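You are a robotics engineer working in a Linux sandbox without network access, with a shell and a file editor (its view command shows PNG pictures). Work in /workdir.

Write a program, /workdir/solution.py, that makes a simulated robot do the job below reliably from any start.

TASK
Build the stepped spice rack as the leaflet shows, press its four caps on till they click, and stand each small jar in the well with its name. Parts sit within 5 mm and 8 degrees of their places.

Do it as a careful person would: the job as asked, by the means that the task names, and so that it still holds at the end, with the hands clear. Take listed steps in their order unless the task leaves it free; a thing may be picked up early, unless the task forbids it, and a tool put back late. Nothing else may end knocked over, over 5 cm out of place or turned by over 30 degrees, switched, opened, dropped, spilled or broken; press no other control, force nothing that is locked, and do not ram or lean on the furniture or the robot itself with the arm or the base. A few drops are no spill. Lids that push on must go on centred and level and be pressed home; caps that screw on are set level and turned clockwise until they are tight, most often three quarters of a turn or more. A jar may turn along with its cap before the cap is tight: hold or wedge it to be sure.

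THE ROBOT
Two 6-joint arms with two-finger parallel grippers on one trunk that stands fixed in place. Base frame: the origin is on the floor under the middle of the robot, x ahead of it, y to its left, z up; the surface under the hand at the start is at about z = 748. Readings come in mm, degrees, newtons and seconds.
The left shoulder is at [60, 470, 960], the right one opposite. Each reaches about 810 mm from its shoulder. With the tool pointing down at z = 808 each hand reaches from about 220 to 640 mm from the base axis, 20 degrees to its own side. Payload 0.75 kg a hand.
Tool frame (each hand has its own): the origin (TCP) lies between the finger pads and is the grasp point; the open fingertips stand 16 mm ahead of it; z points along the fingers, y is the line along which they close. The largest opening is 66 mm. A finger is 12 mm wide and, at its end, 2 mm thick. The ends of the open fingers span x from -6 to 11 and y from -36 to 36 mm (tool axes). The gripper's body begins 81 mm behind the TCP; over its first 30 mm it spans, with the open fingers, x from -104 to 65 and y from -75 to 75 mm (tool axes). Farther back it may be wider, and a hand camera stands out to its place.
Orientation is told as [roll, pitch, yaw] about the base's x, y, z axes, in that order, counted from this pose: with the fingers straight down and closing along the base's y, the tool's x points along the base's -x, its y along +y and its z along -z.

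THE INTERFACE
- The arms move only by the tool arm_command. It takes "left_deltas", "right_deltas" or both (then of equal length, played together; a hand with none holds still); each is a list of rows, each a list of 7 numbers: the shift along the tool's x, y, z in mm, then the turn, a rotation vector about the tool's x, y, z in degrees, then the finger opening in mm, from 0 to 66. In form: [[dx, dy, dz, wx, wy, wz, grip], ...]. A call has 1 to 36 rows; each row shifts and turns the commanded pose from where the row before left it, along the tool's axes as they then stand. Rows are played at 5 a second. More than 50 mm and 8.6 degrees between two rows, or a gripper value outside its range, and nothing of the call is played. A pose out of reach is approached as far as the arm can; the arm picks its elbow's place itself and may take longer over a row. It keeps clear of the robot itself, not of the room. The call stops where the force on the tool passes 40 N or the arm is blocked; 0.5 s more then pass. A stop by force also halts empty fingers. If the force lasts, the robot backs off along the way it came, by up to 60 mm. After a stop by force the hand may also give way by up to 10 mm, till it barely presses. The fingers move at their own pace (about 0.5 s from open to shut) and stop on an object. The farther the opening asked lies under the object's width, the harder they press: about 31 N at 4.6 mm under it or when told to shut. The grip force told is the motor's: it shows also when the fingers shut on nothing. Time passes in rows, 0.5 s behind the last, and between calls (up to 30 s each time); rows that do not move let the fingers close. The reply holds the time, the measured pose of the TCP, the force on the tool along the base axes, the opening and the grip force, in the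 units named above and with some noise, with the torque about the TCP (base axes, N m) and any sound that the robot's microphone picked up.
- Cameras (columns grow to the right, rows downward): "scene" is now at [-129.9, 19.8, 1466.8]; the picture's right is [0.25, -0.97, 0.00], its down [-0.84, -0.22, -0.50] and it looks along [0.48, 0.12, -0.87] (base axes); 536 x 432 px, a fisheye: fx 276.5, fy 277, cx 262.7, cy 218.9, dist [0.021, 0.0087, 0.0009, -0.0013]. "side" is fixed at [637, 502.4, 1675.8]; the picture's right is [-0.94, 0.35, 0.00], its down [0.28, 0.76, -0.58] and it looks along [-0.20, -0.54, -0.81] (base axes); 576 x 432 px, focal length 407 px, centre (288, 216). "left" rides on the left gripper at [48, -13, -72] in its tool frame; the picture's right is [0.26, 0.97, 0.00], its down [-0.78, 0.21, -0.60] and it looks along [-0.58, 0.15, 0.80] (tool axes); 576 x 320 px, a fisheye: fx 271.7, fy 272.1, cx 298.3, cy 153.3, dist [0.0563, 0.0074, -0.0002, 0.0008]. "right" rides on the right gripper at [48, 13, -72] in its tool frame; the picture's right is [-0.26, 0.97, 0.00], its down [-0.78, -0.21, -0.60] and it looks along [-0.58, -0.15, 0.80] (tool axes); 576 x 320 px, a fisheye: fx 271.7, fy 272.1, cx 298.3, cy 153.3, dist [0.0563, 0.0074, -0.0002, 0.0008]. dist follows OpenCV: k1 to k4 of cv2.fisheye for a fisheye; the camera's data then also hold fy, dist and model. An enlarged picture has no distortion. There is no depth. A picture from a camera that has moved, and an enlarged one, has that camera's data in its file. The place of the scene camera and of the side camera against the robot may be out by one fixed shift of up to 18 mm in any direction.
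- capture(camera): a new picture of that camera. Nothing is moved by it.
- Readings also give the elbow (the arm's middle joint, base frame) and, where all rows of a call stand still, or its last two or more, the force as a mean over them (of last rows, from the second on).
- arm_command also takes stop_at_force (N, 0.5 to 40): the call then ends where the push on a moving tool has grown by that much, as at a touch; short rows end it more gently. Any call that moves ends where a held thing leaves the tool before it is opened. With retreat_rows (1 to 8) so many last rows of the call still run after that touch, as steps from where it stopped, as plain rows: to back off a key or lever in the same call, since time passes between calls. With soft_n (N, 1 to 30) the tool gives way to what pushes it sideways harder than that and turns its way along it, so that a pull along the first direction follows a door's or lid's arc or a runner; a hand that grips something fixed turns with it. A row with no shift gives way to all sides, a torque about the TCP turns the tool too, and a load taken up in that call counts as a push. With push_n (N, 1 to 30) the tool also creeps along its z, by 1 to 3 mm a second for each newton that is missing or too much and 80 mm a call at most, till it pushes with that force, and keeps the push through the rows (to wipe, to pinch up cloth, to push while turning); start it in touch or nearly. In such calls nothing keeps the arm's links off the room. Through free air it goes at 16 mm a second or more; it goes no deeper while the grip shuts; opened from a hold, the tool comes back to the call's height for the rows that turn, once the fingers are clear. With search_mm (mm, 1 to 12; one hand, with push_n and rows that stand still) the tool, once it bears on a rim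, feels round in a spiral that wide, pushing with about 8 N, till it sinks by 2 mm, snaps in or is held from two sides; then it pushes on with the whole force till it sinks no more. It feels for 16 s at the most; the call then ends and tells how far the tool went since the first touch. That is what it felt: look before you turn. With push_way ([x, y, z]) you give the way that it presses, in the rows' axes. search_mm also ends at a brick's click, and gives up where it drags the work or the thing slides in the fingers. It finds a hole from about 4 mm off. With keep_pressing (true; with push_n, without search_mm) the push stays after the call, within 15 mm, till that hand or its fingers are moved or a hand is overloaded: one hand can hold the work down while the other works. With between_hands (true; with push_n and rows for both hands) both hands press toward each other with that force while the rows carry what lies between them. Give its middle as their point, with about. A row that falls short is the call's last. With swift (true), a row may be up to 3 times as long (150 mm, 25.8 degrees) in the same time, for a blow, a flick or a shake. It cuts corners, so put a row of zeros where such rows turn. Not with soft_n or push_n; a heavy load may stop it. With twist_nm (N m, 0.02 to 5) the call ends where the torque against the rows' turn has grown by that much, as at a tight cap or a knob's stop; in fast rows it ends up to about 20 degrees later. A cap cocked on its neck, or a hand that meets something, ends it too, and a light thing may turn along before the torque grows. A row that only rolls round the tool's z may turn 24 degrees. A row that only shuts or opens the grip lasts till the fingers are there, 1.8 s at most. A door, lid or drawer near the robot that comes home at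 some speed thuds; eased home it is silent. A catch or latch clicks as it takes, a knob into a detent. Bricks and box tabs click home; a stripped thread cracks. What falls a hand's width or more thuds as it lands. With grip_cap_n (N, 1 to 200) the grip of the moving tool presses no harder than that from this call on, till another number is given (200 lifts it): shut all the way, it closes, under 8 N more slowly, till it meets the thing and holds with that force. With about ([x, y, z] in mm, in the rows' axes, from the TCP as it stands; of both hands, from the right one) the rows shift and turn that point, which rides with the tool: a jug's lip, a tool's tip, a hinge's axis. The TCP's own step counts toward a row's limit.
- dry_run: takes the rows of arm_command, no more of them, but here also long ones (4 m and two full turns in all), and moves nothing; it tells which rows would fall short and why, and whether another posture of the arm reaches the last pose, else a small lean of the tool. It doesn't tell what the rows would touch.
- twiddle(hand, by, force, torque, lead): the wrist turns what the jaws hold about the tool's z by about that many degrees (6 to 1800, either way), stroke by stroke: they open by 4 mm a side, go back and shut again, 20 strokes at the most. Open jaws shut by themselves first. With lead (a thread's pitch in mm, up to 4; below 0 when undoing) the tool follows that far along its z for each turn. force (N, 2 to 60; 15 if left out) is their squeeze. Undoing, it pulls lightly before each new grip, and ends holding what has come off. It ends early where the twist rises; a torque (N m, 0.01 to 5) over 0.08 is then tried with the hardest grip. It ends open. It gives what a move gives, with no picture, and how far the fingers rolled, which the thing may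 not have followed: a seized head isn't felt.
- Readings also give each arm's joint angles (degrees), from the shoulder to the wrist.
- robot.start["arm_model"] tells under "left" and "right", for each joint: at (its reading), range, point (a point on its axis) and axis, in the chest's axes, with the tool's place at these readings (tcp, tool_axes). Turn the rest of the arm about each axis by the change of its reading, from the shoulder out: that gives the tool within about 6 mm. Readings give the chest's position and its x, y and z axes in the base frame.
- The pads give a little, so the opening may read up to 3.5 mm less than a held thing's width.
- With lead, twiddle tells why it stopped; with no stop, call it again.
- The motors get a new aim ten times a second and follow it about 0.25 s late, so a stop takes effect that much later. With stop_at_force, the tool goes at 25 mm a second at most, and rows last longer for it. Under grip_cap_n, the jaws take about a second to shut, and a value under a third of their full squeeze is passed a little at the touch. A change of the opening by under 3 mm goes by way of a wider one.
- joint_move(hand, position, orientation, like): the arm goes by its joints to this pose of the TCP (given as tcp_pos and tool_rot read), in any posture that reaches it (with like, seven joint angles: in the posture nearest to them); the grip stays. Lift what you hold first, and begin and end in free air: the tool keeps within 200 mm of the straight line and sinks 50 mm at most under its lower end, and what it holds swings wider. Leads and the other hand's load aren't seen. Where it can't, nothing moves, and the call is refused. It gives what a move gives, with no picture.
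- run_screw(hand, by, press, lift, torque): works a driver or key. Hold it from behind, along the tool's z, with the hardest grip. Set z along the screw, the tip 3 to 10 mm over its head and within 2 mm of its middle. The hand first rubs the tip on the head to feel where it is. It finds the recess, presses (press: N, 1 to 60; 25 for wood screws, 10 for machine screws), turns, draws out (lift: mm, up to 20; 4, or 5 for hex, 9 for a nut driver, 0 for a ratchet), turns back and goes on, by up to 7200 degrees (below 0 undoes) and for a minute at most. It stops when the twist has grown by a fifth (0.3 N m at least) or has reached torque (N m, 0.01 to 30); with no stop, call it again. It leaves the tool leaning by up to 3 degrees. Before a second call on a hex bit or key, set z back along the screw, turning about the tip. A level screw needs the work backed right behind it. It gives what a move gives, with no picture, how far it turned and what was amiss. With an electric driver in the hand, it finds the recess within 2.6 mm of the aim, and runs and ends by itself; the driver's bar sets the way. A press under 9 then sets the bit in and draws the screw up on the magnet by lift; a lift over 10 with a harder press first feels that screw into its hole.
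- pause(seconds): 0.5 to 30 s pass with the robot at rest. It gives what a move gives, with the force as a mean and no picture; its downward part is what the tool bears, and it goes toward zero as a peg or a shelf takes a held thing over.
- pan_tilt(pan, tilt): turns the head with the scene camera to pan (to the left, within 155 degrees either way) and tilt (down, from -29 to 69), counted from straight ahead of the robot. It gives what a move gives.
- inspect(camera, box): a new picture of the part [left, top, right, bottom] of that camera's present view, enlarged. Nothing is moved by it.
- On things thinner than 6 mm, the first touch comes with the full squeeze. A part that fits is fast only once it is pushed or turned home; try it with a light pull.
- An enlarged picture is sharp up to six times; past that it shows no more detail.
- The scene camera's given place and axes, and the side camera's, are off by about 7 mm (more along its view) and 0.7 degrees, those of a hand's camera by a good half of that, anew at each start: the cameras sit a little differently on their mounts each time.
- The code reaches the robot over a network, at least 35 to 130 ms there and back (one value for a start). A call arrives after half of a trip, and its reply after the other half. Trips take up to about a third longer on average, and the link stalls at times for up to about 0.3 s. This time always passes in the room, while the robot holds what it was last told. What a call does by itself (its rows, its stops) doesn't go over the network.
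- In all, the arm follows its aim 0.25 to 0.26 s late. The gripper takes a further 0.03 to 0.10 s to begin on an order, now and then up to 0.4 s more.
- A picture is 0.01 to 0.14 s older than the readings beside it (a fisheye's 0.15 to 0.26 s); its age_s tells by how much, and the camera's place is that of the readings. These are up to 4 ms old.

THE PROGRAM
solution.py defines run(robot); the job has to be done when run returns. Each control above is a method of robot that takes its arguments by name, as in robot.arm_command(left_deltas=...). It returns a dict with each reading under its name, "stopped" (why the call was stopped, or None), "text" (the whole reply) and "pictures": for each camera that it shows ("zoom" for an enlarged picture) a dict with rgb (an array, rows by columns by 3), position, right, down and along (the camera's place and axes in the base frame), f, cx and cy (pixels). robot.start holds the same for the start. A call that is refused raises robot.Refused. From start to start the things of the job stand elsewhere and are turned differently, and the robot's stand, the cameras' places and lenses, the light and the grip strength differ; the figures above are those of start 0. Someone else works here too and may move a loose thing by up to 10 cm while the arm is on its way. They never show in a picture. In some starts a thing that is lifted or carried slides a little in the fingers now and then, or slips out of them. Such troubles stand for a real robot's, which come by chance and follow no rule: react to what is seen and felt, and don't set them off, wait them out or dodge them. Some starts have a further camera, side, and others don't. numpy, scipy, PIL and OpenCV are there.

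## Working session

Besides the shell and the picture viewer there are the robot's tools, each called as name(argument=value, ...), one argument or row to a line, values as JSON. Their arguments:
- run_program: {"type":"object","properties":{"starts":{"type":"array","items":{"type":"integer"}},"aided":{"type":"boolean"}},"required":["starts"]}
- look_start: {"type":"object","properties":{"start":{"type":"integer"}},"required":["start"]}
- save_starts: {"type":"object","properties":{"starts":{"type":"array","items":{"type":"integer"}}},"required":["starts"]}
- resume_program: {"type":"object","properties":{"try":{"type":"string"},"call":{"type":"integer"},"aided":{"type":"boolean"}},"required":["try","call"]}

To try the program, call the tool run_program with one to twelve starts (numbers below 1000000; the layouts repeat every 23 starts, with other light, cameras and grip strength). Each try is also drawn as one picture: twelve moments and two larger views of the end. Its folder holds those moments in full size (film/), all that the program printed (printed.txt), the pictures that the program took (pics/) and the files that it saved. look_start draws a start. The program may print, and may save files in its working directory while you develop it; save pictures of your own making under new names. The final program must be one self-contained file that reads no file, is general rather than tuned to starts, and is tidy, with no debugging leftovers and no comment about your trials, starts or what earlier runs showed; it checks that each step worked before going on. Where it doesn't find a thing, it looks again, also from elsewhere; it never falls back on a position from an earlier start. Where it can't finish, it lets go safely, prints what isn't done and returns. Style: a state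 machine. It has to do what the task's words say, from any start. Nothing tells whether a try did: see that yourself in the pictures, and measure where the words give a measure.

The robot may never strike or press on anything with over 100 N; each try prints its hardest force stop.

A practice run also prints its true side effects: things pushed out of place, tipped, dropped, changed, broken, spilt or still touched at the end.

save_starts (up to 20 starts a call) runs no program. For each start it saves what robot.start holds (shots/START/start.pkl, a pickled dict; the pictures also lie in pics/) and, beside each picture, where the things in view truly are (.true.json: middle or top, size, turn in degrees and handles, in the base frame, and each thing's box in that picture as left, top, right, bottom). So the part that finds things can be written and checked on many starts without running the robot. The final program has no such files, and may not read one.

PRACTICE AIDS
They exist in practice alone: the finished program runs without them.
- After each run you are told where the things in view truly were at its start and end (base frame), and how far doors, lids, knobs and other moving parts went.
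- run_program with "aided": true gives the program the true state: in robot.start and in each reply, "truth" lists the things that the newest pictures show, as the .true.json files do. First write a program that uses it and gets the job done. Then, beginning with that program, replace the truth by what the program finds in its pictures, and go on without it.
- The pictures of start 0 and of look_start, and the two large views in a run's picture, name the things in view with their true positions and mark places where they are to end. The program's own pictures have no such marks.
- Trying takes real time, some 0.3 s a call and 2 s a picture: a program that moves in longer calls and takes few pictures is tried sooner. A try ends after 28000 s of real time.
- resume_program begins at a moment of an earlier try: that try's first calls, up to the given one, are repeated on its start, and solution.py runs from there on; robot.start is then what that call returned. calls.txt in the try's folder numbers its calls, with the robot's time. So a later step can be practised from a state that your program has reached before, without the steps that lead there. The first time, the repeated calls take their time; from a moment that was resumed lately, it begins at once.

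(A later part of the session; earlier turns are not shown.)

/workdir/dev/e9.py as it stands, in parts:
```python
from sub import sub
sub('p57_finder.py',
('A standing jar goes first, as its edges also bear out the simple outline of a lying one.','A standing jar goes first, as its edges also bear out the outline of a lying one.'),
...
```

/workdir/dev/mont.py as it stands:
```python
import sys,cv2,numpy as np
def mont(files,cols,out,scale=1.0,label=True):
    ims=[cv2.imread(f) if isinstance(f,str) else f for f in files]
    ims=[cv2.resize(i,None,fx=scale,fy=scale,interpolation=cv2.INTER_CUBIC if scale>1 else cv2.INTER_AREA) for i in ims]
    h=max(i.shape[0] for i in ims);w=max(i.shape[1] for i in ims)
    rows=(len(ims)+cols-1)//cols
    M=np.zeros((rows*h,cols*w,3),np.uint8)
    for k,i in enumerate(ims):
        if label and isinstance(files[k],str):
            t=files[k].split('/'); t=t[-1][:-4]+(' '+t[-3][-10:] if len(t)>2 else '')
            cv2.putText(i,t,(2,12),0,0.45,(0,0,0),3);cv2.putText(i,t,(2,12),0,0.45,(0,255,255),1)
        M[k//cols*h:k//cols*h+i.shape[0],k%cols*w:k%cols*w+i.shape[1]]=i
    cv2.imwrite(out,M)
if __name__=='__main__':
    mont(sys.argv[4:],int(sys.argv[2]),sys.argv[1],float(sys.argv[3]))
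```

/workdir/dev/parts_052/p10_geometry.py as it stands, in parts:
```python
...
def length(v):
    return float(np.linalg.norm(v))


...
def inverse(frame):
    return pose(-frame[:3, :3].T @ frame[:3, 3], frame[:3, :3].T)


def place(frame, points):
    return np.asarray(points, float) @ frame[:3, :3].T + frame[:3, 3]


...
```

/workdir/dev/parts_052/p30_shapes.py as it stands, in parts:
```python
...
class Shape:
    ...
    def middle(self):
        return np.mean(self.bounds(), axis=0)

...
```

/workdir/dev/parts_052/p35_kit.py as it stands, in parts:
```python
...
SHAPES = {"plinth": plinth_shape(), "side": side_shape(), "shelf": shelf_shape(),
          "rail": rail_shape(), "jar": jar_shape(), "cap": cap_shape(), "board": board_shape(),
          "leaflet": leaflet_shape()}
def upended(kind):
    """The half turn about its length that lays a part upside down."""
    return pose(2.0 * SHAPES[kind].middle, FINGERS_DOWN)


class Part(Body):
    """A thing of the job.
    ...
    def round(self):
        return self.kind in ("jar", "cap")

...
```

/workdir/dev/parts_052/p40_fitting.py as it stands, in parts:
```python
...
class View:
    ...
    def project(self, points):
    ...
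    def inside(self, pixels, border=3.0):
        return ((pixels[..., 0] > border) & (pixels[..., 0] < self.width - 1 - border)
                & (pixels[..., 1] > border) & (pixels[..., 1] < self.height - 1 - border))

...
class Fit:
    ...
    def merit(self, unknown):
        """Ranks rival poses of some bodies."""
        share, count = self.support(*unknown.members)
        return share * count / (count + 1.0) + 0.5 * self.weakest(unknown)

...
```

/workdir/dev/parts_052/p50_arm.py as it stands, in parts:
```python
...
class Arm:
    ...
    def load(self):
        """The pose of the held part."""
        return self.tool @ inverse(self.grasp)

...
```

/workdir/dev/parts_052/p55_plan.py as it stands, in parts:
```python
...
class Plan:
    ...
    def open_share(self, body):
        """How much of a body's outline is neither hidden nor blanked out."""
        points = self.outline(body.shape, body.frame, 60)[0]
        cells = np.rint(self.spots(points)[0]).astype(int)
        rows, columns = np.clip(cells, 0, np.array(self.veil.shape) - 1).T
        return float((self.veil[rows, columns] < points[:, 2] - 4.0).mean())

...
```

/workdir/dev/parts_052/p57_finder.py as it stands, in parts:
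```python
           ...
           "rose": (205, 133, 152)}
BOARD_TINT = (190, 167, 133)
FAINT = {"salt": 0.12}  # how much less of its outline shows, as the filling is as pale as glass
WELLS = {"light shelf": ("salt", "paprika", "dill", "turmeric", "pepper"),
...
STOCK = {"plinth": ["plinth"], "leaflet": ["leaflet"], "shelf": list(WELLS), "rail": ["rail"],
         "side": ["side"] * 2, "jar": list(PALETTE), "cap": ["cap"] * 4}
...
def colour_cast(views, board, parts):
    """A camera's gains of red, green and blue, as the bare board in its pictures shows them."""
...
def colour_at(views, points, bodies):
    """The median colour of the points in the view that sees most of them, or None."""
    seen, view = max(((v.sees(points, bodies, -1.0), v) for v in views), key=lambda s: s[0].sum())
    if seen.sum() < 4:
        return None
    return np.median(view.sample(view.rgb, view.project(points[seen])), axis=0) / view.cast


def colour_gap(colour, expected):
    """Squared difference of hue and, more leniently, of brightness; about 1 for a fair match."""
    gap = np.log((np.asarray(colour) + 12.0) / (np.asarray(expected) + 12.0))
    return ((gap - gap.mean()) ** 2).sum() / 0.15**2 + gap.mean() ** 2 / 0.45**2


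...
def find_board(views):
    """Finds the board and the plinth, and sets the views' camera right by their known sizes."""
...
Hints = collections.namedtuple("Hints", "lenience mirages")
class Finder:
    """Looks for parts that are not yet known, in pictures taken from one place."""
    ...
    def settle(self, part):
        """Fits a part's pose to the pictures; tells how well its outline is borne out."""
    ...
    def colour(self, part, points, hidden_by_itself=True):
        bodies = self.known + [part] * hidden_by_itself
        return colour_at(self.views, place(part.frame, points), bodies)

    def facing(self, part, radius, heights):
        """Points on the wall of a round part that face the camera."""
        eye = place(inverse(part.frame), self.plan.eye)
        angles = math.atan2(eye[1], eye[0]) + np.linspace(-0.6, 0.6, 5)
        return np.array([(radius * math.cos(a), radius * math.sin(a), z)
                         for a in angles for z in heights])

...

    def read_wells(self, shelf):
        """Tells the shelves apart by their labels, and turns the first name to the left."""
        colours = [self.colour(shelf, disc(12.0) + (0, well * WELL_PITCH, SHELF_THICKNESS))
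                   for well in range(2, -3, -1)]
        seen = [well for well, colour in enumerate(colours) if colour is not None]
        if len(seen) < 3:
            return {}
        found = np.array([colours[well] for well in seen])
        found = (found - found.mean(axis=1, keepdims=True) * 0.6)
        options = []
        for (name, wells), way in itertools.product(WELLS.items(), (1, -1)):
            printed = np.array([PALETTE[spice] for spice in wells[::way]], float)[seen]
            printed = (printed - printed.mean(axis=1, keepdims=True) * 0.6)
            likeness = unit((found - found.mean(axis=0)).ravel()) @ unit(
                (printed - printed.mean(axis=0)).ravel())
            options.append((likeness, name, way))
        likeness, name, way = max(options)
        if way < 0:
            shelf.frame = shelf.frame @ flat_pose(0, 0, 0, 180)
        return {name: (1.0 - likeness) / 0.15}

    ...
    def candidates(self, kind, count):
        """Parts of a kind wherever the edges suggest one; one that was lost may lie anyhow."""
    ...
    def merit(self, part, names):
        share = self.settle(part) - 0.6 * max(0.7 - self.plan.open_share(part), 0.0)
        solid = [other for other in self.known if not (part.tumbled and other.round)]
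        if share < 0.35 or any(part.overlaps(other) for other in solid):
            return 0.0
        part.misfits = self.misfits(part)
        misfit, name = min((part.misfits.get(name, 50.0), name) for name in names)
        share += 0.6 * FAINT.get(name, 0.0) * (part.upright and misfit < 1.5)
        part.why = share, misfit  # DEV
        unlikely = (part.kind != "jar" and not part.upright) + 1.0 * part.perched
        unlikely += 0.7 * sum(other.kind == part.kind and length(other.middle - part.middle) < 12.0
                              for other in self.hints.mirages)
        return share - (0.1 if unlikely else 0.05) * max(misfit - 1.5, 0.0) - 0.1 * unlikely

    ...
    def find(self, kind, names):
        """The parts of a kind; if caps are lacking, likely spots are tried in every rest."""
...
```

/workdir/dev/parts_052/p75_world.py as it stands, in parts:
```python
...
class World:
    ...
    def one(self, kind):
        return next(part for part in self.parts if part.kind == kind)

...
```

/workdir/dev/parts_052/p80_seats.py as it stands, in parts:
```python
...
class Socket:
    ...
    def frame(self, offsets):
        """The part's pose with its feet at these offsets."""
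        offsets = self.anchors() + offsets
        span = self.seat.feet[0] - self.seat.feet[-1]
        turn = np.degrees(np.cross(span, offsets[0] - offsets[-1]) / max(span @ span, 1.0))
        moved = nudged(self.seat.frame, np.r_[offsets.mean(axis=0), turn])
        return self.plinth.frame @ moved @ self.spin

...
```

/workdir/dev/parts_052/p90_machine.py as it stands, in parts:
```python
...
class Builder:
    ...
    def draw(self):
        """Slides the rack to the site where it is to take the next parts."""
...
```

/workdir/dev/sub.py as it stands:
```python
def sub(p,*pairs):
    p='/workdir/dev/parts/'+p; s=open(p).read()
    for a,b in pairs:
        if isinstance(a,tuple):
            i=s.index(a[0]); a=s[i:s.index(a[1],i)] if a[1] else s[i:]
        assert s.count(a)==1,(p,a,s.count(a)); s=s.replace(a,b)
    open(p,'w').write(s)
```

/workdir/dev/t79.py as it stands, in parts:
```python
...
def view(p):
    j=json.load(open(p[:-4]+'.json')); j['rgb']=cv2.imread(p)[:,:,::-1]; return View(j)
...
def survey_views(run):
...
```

View /workdir/v/m.png

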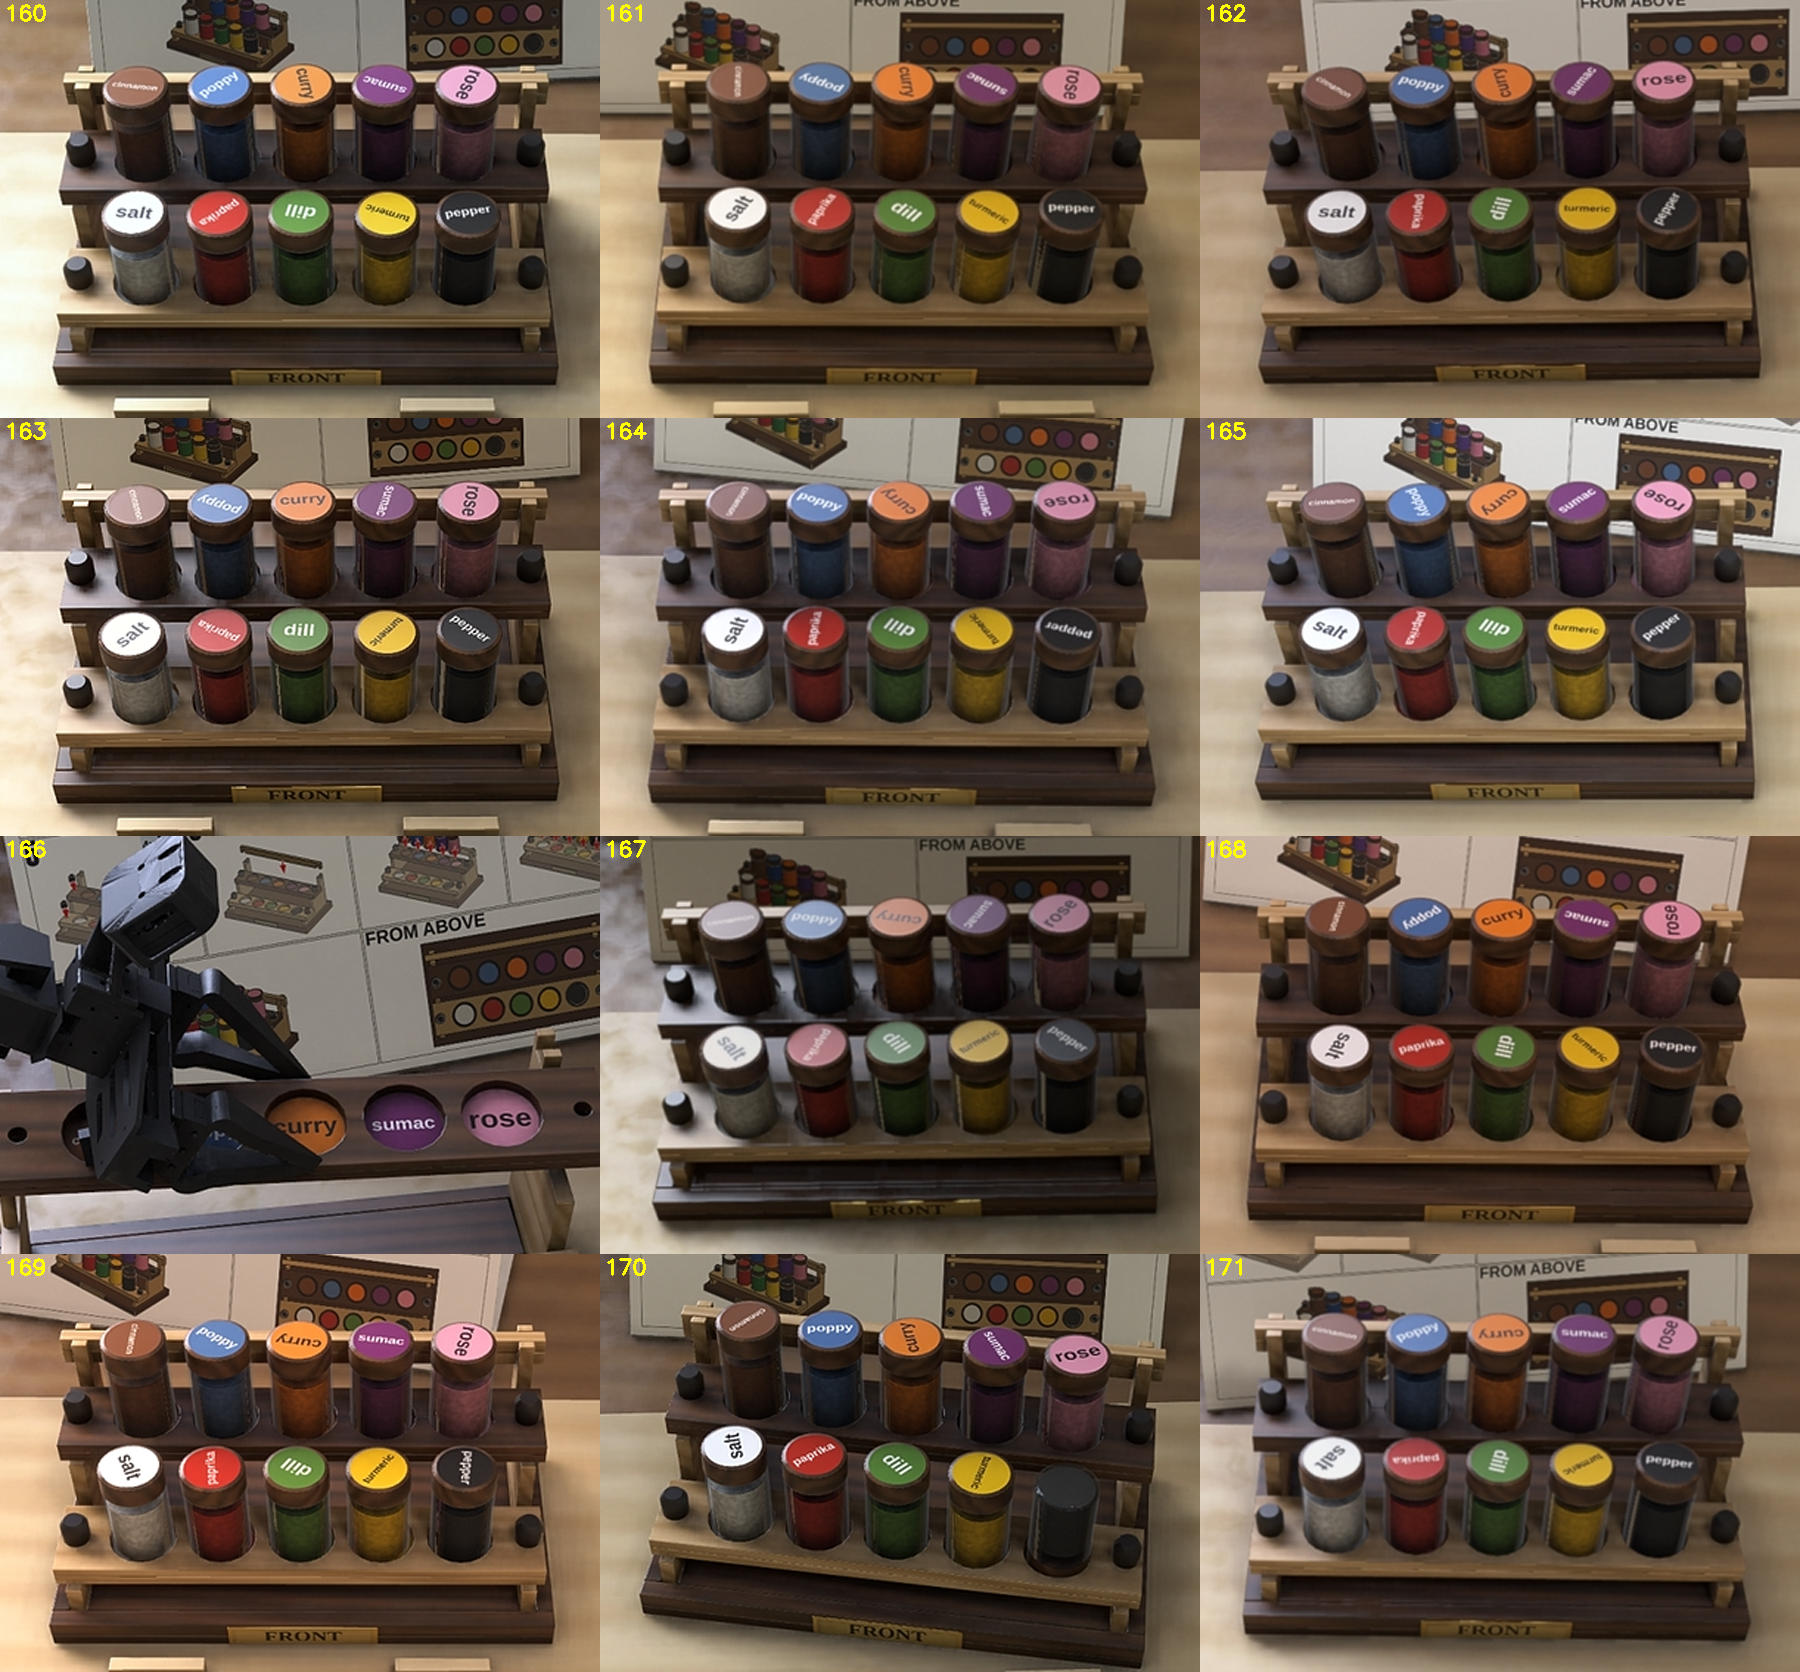

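View /workdir/runs/052_start166/film.png

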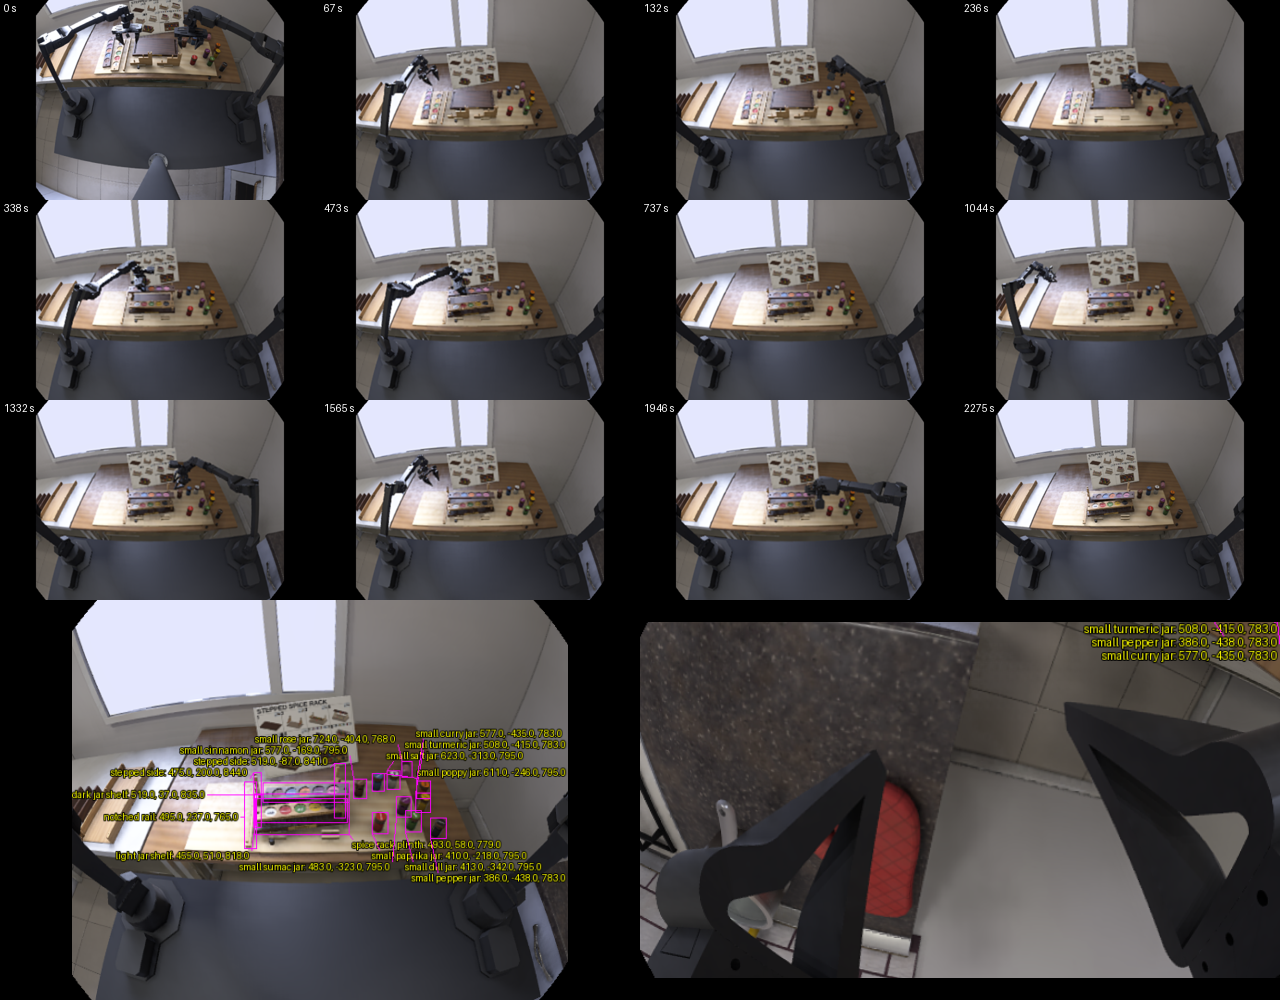

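```bash
cd /workdir/dev; cat > t85.py <<'E'
from t79 import *
cv2.setNumThreads(1)
np.set_printoptions(precision=2,suppress=True)
def ends(views,p,known):
    eye=place(inverse(p.frame),views[0].position); an=math.atan2(eye[1],eye[0])+np.linspace(-.6,.6,5)
    cs=[colour_at(views,place(p.frame,np.array([(r*math.cos(a),r*math.sin(a),z) for a in an for z in zs])),known+[p]) for r,zs in ((19,(5,8,11)),(19,(30,35,40)),(20.5,(60,63,66)))]
    if any(c is None for c in cs): return cs
    return cs,'foot %.2f head %.2f'%(colour_gap(cs[0],cs[1]),colour_gap(cs[2],cs[1]))
if sys.argv[1]=='a':
    ps=sorted(glob.glob('/workdir/runs/052_start170/pics/*_zoom.png'),key=num)[:10]
    views=[view(p) for p in ps]; board=find_board(views)
    F=Finder(views,[board],Hints({},[]),low=np.array([560,-560.]),high=np.array([680,-440.]))
    pickle.dump((views,board),open('/workdir/v/t170.pkl','wb')); ims=[]
    for p in F.candidates('jar',10):
        if length(p.middle[:2]-(615,-499))<30:
            m=F.merit(p,['pepper']); print('170',p.middle.round(),p.frame[:3,2],round(m,2),ends(views,p,[]))
            if m>.5:
                v=[v for v in views if v.inside(v.project(p.middle),40)][0]; u=v.project(p.middle).astype(int)
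                ims.append(cv2.resize(np.pad(draw(v,[p]),((70,70),(70,70),(0,0)))[u[1]:u[1]+140,u[0]:u[0]+140],None,fx=3,fy=3))
    cv2.imwrite('/workdir/v/m.png',np.hstack(ims))
else:
  for run in pickle.load(open('/workdir/v/col.pkl','rb')):
    W,V=survey_views(run); T=V['head']; c=colour_cast(T,W.one('board'),[])
    for v in T: v.cast=c
    for p in W.parts:
        if p.kind=='jar' and not p.upright: print(run[-3:],p.name,p.frame[:2,2],*ends(T,p,[q for q in W.parts if q is not p]))
E
export OMP_NUM_THREADS=1; timeout 60 python t85.py a > ../v/a0.txt 2>&1 & timeout 60 python t85.py b 2>&1 | sed 's/array//g'; wait; sed 's/array//g' ../v/a0.txt; grep -n "def better_pose" -A32 parts/p40_fitting.py
```

```text
147 pepper [ 0.01 -1.  ] [([43.38, 42.52, 40.74]), ([45.49, 44.55, 39.81]), ([57.13, 42.52, 32.4 ])] foot 0.09 head 2.63
145 dill [ 0. -1.] [([60.07, 78.46, 43.86]), ([61.03, 81.48, 44.9 ]), ([63.89, 48.29, 35.51])] foot 0.01 head 5.25
145 rose [ 0.05 -1.  ] [([144.94,  97.58, 106.52]), ([138.27,  91.54, 100.25]), ([65.8 , 47.28, 33.42])] foot 0.02 head 5.30
144 cinnamon [-0.07 -1.  ] [([80.  , 55.1 , 39.95]), ([74.  , 51.02, 37.03]), ([66.  , 50.  , 36.05])] foot 0.02 head 0.20
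144 poppy [ 1.   -0.02] [([62.  , 76.53, 98.41]), ([59.  , 74.49, 96.46]), ([68.  , 51.02, 38.97])] foot 0.02 head 17.49
144 paprika [ 0. -1.] [([111.01,  47.96,  39.95]), ([96.01, 41.84, 35.08]), ([70.  , 54.08, 39.95])] foot 0.09 head 5.66
143 rose [ 0.97 -0.22] [([125.15,  83.62,  93.06]), ([115.92,  78.59,  88.27]), ([59.5 , 42.32, 31.66])] foot 0.03 head 4.54
142 dill [ 0.01 -1.  ] [([62.21, 84.57, 45.43]), ([60.06, 80.5 , 44.52]), ([70.79, 54.  , 39.98])] foot 0.02 head 5.09
142 rose [-0.01 -1.  ] [([144.8 ,  98.84, 104.49]), ([139.44,  92.72,  99.04]), ([62.21, 46.87, 35.44])] foot 0.02 head 4.19
141 pepper [ 0.7  -0.71] [([37.69, 35.77, 32.91]), ([34.86, 32.79, 31.85]), ([46.17, 34.78, 24.42])] foot 0.05 head 3.61
141 dill [-0.03 -1.  ] [([61.24, 78.5 , 45.65]), ([55.59, 70.55, 41.4 ]), ([53.7 , 40.74, 30.79])] foot 0.04 head 4.19
138 cinnamon [-0.02 -1.  ] [([61.72, 44.33, 34.29]), ([61.72, 44.33, 35.29]), ([54.86, 40.3 , 29.24])] foot 0.01 head 0.14
136 curry [-0.01 -1.  ] [([128.88,  73.95,  34.47]), ([119.67,  67.87,  31.59]), ([58.3 , 43.56, 32.55])] foot 0.03 head 9.99
136 cinnamon [-0.01 -1.  ] [([67.51, 47.61, 36.38]), ([64.44, 45.59, 34.47]), ([56.26, 41.54, 30.64])] foot 0.01 head 0.08
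134 salt [-0.04 -1.  ] [([134.94, 137.13, 133.26]), ([130.97, 132.09, 125.25]), ([58.54, 46.38, 32.06])] foot 0.03 head 8.25
134 paprika [-0.53 -0.85] [([76.4 , 58.48, 39.08]), ([80.37, 61.51, 43.09]), ([33.73, 16.13, 12.02])] foot 0.05 head 4.88
132 cinnamon [ 0.71 -0.71] [([60.95, 44.78, 36.01]), ([60.95, 44.78, 36.01]), ([54.18, 41.79, 29.84])] foot 0.00 head 0.20
128 poppy [-0.05 -1.  ] [([46.23, 58.97, 75.76]), ([39.2 , 49.82, 63.13]), ([43.22, 34.57, 27.19])] foot 0.11 head 12.13
128 dill [ 0.01 -1.  ] [([47.24, 65.07, 34.96]), ([43.22, 58.97, 32.05]), ([49.25, 35.58, 27.19])] foot 0.03 head 5.75
125 rose [-0.07 -1.  ] [([121.08,  82.32,  87.28]), ([122.06,  79.23,  85.32]), ([50.2 , 39.1 , 27.46])] foot 0.04 head 5.12
124 pepper [-0. -1.] [([42.8 , 43.34, 40.64]), ([39.67, 40.31, 36.86]), ([55.32, 43.34, 31.19])] foot 0.03 head 3.37
121 cinnamon [-0.07 -1.  ] [([68.42, 47.8 , 34.99]), ([65.36, 43.73, 31.21]), ([58.21, 44.75, 31.21])] foot 0.07 head 0.34
121 poppy [ 1.   -0.03] [([52.08, 67.12, 83.21]), ([52.08, 64.07, 80.38]), ([58.21, 43.73, 34.99])] foot 0.04 head 13.53
121 paprika [-0.01 -1.  ] [([91.91, 36.61, 30.26]), ([84.76, 35.6 , 30.26]), ([55.15, 42.71, 31.21])] foot 0.12 head 6.23
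120 rose [ 0.98 -0.22] [([107.95,  69.33,  69.28]), ([103.76,  65.25,  63.74]), ([49.26, 35.68, 25.87])] foot 0.04 head 2.86
119 dill [ 0.01 -1.  ] [([53.78, 69.08, 33.19]), ([52.73, 66.03, 31.35]), ([59.06, 40.63, 25.81])] foot 0.02 head 5.38
119 rose [-0.01 -1.  ] [([125.5 ,  80.25,  79.29]), ([120.22,  75.17,  72.83]), ([52.73, 36.57, 25.81])] foot 0.04 head 3.55
118 dill [-0.02 -1.  ] [([66.65, 89.11, 51.94]), ([65.66, 87.11, 49.94]), ([70.63, 55.07, 41.95])] foot 0.01 head 4.69
118 pepper [ 0.73 -0.69] [([47.75, 47.06, 44.95]), ([47.75, 48.06, 43.95]), ([66.65, 49.06, 34.96])] foot 0.03 head 4.54
115 cinnamon [-0.01 -1.  ] [([68.51, 50.1 , 39.95]), ([67.51, 49.1 , 37.96]), ([59.57, 44.09, 32.96])] foot 0.02 head 0.06
113 curry [-0.01 -1.  ] [([149.95,  85.31,  44.71]), ([140.95,  81.3 ,  43.72]), ([72.97, 56.21, 43.72])] foot 0.04 head 8.13
113 cinnamon [-0.01 -1.  ] [([79.97, 58.21, 46.7 ]), ([77.97, 57.21, 45.71]), ([68.98, 51.19, 39.74])] foot 0.00 head 0.06
122 dill [-0.01 -1.  ] [([58.11, 76.66, 43.6 ]), ([60.08, 79.64, 44.61]), ([63.03, 46.79, 33.46])] foot 0.01 head 5.43
122 rose [ 0.04 -1.  ] [([140.84,  93.58, 101.39]), ([134.93,  90.6 ,  96.32]), ([64.02, 46.79, 32.45])] foot 0.01 head 5.04
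130 turmeric [1.   0.03] [([155.81, 124.58,  42.34]), ([134.43, 106.2 ,  36.57]), ([52.96, 41.87, 34.65])] foot 0.11 head 18.55
111 salt [-0.04 -1.  ] [([119.95, 118.76, 108.28]), ([114.19, 114.7 , 105.19]), ([49.9 , 37.56, 25.78])] foot 0.01 head 8.17
109 cinnamon [ 0.71 -0.71] [([52.51, 36.79, 25.76]), ([51.46, 35.77, 25.76]), ([42.01, 30.66, 21.16])] foot 0.01 head 0.14
107 turmeric [1.   0.03] [([158.65, 130.14,  49.42]), ([151.39, 122.07,  50.37]), ([63.25, 49.43, 40.87])] foot 0.14 head 12.74
105 poppy [-0.05 -1.  ] [([48.98, 60.86, 72.25]), ([49.98, 60.86, 69.36]), ([56.98, 43.32, 29.86])] foot 0.06 head 13.61
105 dill [-0.03 -1.  ] [([56.98, 76.33, 38.53]), ([53.98, 71.17, 36.6 ]), ([61.98, 44.35, 29.86])] foot 0.02 head 5.74
102 rose [-0.09 -1.  ] [([153.22, 108.38, 117.92]), ([147.55, 101.36, 108.53]), ([65.26, 51.18, 37.57])] foot 0.05 head 4.71
170 [ 604. -507.  768.] [-0.8  0.6  0. ] 0.48 ([([42.02, 34.1 , 26.7 ]), ([35.02, 31.09, 24.72]), ([156.09, 156.45, 153.28])], 'foot 0.23 head 10.61')
170 [ 603. -499.  768.] [-0.92  0.39  0.  ] 0.37 ([([33.02, 32.09, 29.67]), ([32.02, 31.09, 28.68]), ([156.09, 155.44, 152.29])], 'foot 0.00 head 9.27')
170 [ 628. -499.  768.] [-0.01 -1.    0.  ] 0.72 ([([33.02, 32.09, 30.66]), ([31.02, 31.09, 28.68]), ([44.02, 33.09, 22.75])], 'foot 0.02 head 3.97')
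170 [ 624. -516.  768.] [-0.87  0.49  0.  ] 0.4 ([([75.04, 57.16, 36.59]), ([33.02, 31.09, 27.69]), ([31.02, 27.08, 27.69])], 'foot 5.67 head 0.22')
170 [ 614. -490.  768.] [-0.62 -0.78  0.  ] 0.0 ([([50.03, 47.13, 41.53]), ([36.02, 34.1 , 33.62]), ([100.06,  99.28,  96.91])], 'foot 0.50 head 3.73')
275:    def better_pose(self, unknown, frames):
276-        """The pose, fitted from one of these, that suits a body clearly better than its own."""
277-        body = unknown.members[0]
278-        own, others = body.frame, [other for other in self.screens if other is not body]
279-        best, borne = (self.merit(unknown) + 0.1, None), self.support(body)[1]
280-        log("      own %.2f" % best[0], "%.2f %d w%.2f" % (*self.support(body), self.weakest(unknown)))
281-        for frame in frames:
282-            body.frame = frame
283-            rival = Unknown(body, unknown.scatter, unknown.centre)
284-            fit = Fit(self.views, [body], [rival], others).run(200)
285-            log("      rival %.2f" % fit.merit(rival), "%.2f %d w%.2f" % (*fit.support(), fit.weakest(rival)), twist_between(own, body.frame).round(1).tolist()) if fit.merit(rival) > best[0] - 0.2 else 0  # DEV
286-            merit = fit.merit(rival) * min(0.1 + fit.support()[1] / max(borne, 1), 1.0)
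287-            if merit > best[0] and fit.support()[1] >= 6:
288-                best = merit, body.frame
289-        body.frame = own
290-        return best[1]
291-
292-    def evidence(self):
293-        """Ranks rival fits of the same pictures."""
294-        return self.matched.sum() - 0.5 * len(self.matched) - 0.2 * self.state @ self.state
295-
296-
```

View /workdir/v/m.png

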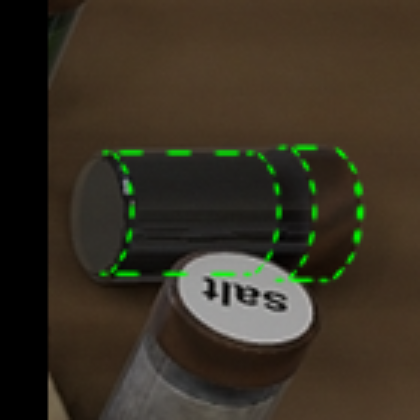

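```bash
cd /workdir/dev; grep inspect ../runs/052_start170/calls.txt | awk '{print $1}' | tr '\n' ' '; cat > t86.py <<'E'
import glob,json,numpy as np
from mont import mont
num=lambda p:int(p.split('/')[-1].split('_')[0])
ps=sorted(glob.glob('/workdir/runs/052_start170/pics/*_right.png'),key=num); fs=[]
for i,p in enumerate(ps):
    j=json.load(open(p[:-4]+'.json')); d=np.array([615,-499,768])-j['position']
    if np.linalg.norm(d)<190 and d@j['along']/np.linalg.norm(d)>0.88: fs+=[q for q in ps[i:i+3] if q not in fs]
fs=[p for p in ps if 0<num(p)<50][3:]+fs
print(fs); mont(fs[:16],4,'/workdir/v/m.png',0.8)
E
python t86.py >/dev/null
```

```text
5 6 7 8 9 10 11 12 13 14 52 60 64 71 75 82 86 89 94 101 104 107 114 118 121 125 132 161 164 171 176 181 184 191 197 202 332 340 348 355 366 381 386 391 392 467 471 476 477 497 569 570 571 572 573 574 575 576 577 578 579 
```

View /workdir/v/m.png

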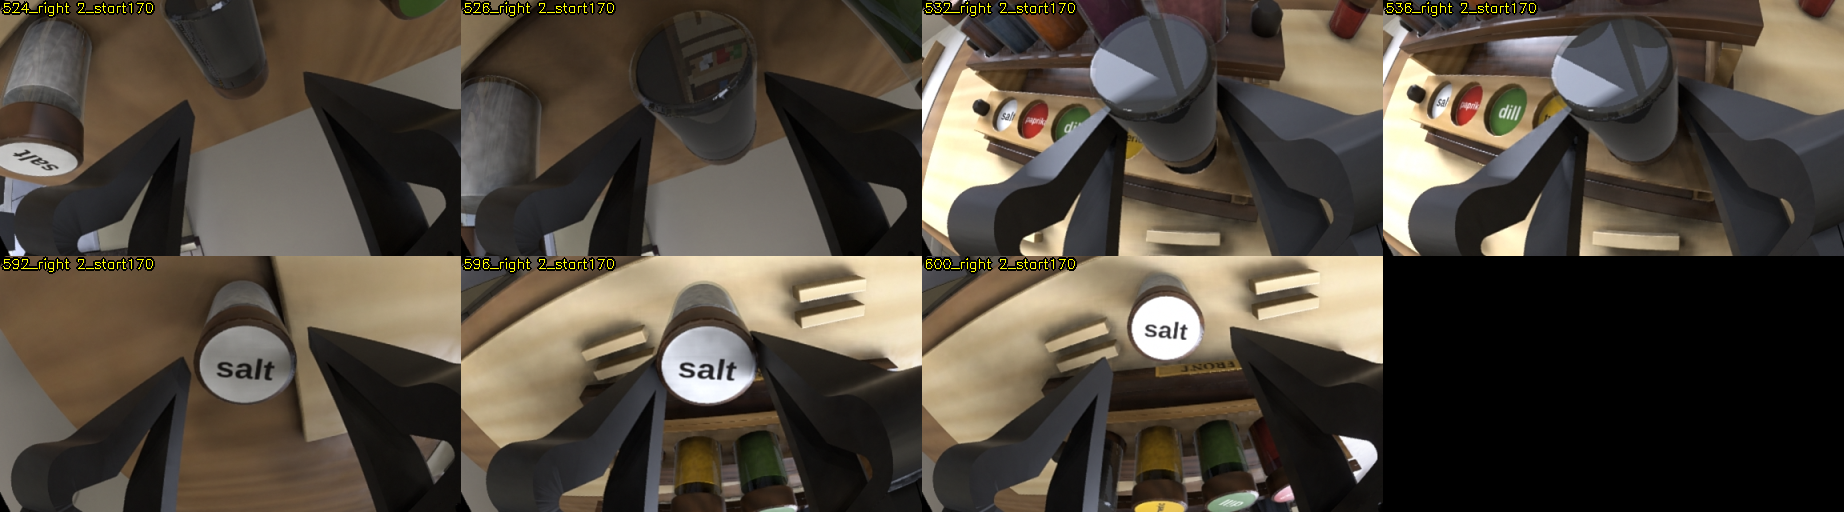

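```bash
cd /workdir/dev; cat > e10.py <<'E'
from sub import sub
sub('p57_finder.py',
('BOARD_TINT = (190, 167, 133)\n','BOARD_TINT, LID_TINT = (190, 167, 133), (59, 43, 32)\n'),
('''    def read_wells(self, shelf):''','''    def lies_reversed(self, jar):
        """Whether a lying jar shows its wooden lid at the foot and its filling at the top."""
        foot, waist, top = (self.colour(jar, self.facing(jar, radius, (z - 3, z, z + 3)))
                            for radius, z in ((19.0, 8), (19.0, 35), (20.5, 63)))
        if foot is None or waist is None or top is None or colour_gap(foot, LID_TINT) > 1.8:
            return False
        return colour_gap(top, waist) < min(0.4 * colour_gap(foot, waist) - 0.02, 0.8)

    def read_wells(self, shelf):'''),
('''        share = self.settle(part) - 0.6 * max(0.7 - self.plan.open_share(part), 0.0)
''','''        share = self.settle(part)
        if part.kind == "jar" and not part.upright and self.lies_reversed(part):
            part.frame = part.frame @ upended("jar")
            part.flipped = True  # DEV
            share = self.settle(part)
        share -= 0.6 * max(0.7 - self.plan.open_share(part), 0.0)
'''))
E
python e10.py; cat > t87.py <<'E'
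from t79 import *
cv2.setNumThreads(1)
np.set_printoptions(precision=2,suppress=True)
if sys.argv[1]=='a':
    views,board=pickle.load(open('/workdir/v/t170.pkl','rb')); board.shape=SHAPES['board']
    F=Finder(views,[board],Hints({},[]))
    for k in ('plinth','leaflet','shelf','rail','side'): F.find(k,STOCK[k])
    for p in F.find('jar',STOCK['jar']): print(p.name,p.middle.round(),p.frame[:3,2],round(p.merit,2),getattr(p,'flipped',''))
else:
  for run in list(pickle.load(open('/workdir/v/col.pkl','rb'))):
    W,V=survey_views(run); T=V['head']; c=colour_cast(T,W.one('board'),[])
    for v in T: v.cast=c
    for p in W.parts:
        if p.kind=='jar' and not p.upright:
            F=Finder(T,[q for q in W.parts if q is not p],W.hints,(),p.middle[:2]-5,p.middle[:2]+5); r=[]
            for f in (p.frame,p.frame@upended('jar')):
                q=Part('jar',f); F.merit(q,[p.name]); r.append(int(q.frame[:3,2]@p.frame[:3,2]>0))
            print(run[-3:],p.name,r,end='; ',flush=True)
E
export OMP_NUM_THREADS=1; timeout 50 python t87.py a > ../v/a0.txt 2>&1 & timeout 50 python t87.py b 2>&1; wait; echo; cat ../v/a0.txt; python build.py /workdir/v/solution_053.py
```

```text
147 pepper [1, 1]; 145 dill [1, 1]; 145 rose [1, 1]; 144 cinnamon [1, 1]; 144 poppy [1, 1]; 144 paprika [1, 1]; 143 rose [1, 1]; 142 dill [1, 1]; 142 rose [1, 1]; 141 pepper [1, 1]; 141 dill [1, 1]; 138 cinnamon [1, 0]; 136 curry [1, 1]; 136 cinnamon [1, 0]; 134 salt [1, 1]; 134 paprika [1, 0]; 132 cinnamon [1, 1]; 128 poppy [1, 1]; 128 dill [1, 1]; 125 rose [1, 1]; 124 pepper [1, 1]; 121 cinnamon [1, 1]; 121 poppy [1, 1]; 121 paprika [1, 1]; 120 rose [1, 1]; 119 dill [1, 1]; 119 rose [1, 1]; 118 dill [1, 1]; 118 pepper [1, 1]; 115 cinnamon [1, 1]; 113 curry [1, 1]; 113 cinnamon [1, 0]; 122 dill [1, 1];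 122 rose [1, 1]; 130 turmeric [1, 1]; 111 salt [1, 1]; 109 cinnamon [1, 1]; 107 turmeric [1, 1]; 105 poppy [1, 1]; 105 dill [1, 1]; 102 rose [1, 1]; 
dill [ 697. -452.  784.] [0. 0. 1.] 0.82 
cinnamon [ 636. -224.  795.] [0. 0. 1.] 0.82 
salt [ 543. -462.  783.] [0. 0. 1.] 0.78 
sumac [ 522. -379.  795.] [0. 0. 1.] 0.79 
paprika [ 638. -298.  795.] [0. 0. 1.] 0.78 
pepper [ 628. -499.  768.] [-0.02 -1.   -0.  ] 0.84 True
poppy [ 523. -292.  795.] [0. 0. 1.] 0.77 
turmeric [336. -61. 795.] [0. 0. 1.] 0.75 
curry [ 461. -545.  783.] [0. 0. 1.] 0.74 
rose [ 703. -343.  783.] [0. 0. 1.] 0.68 
/workdir/v/solution_053.py 3357 lines; long: []
```

```bash
cd /workdir; cp -r dev/parts dev/parts_053; python dev/build.py; python -c "import solution; print('imports')"; grep -n "DEV\|open(\|pickle" solution.py | head
```

```text
/workdir/solution.py 3357 lines; long: []
imports
3223:    def reopen(self, seat):
3272:        self.reopen(seat)
3331:                self.reopen(seat)
```

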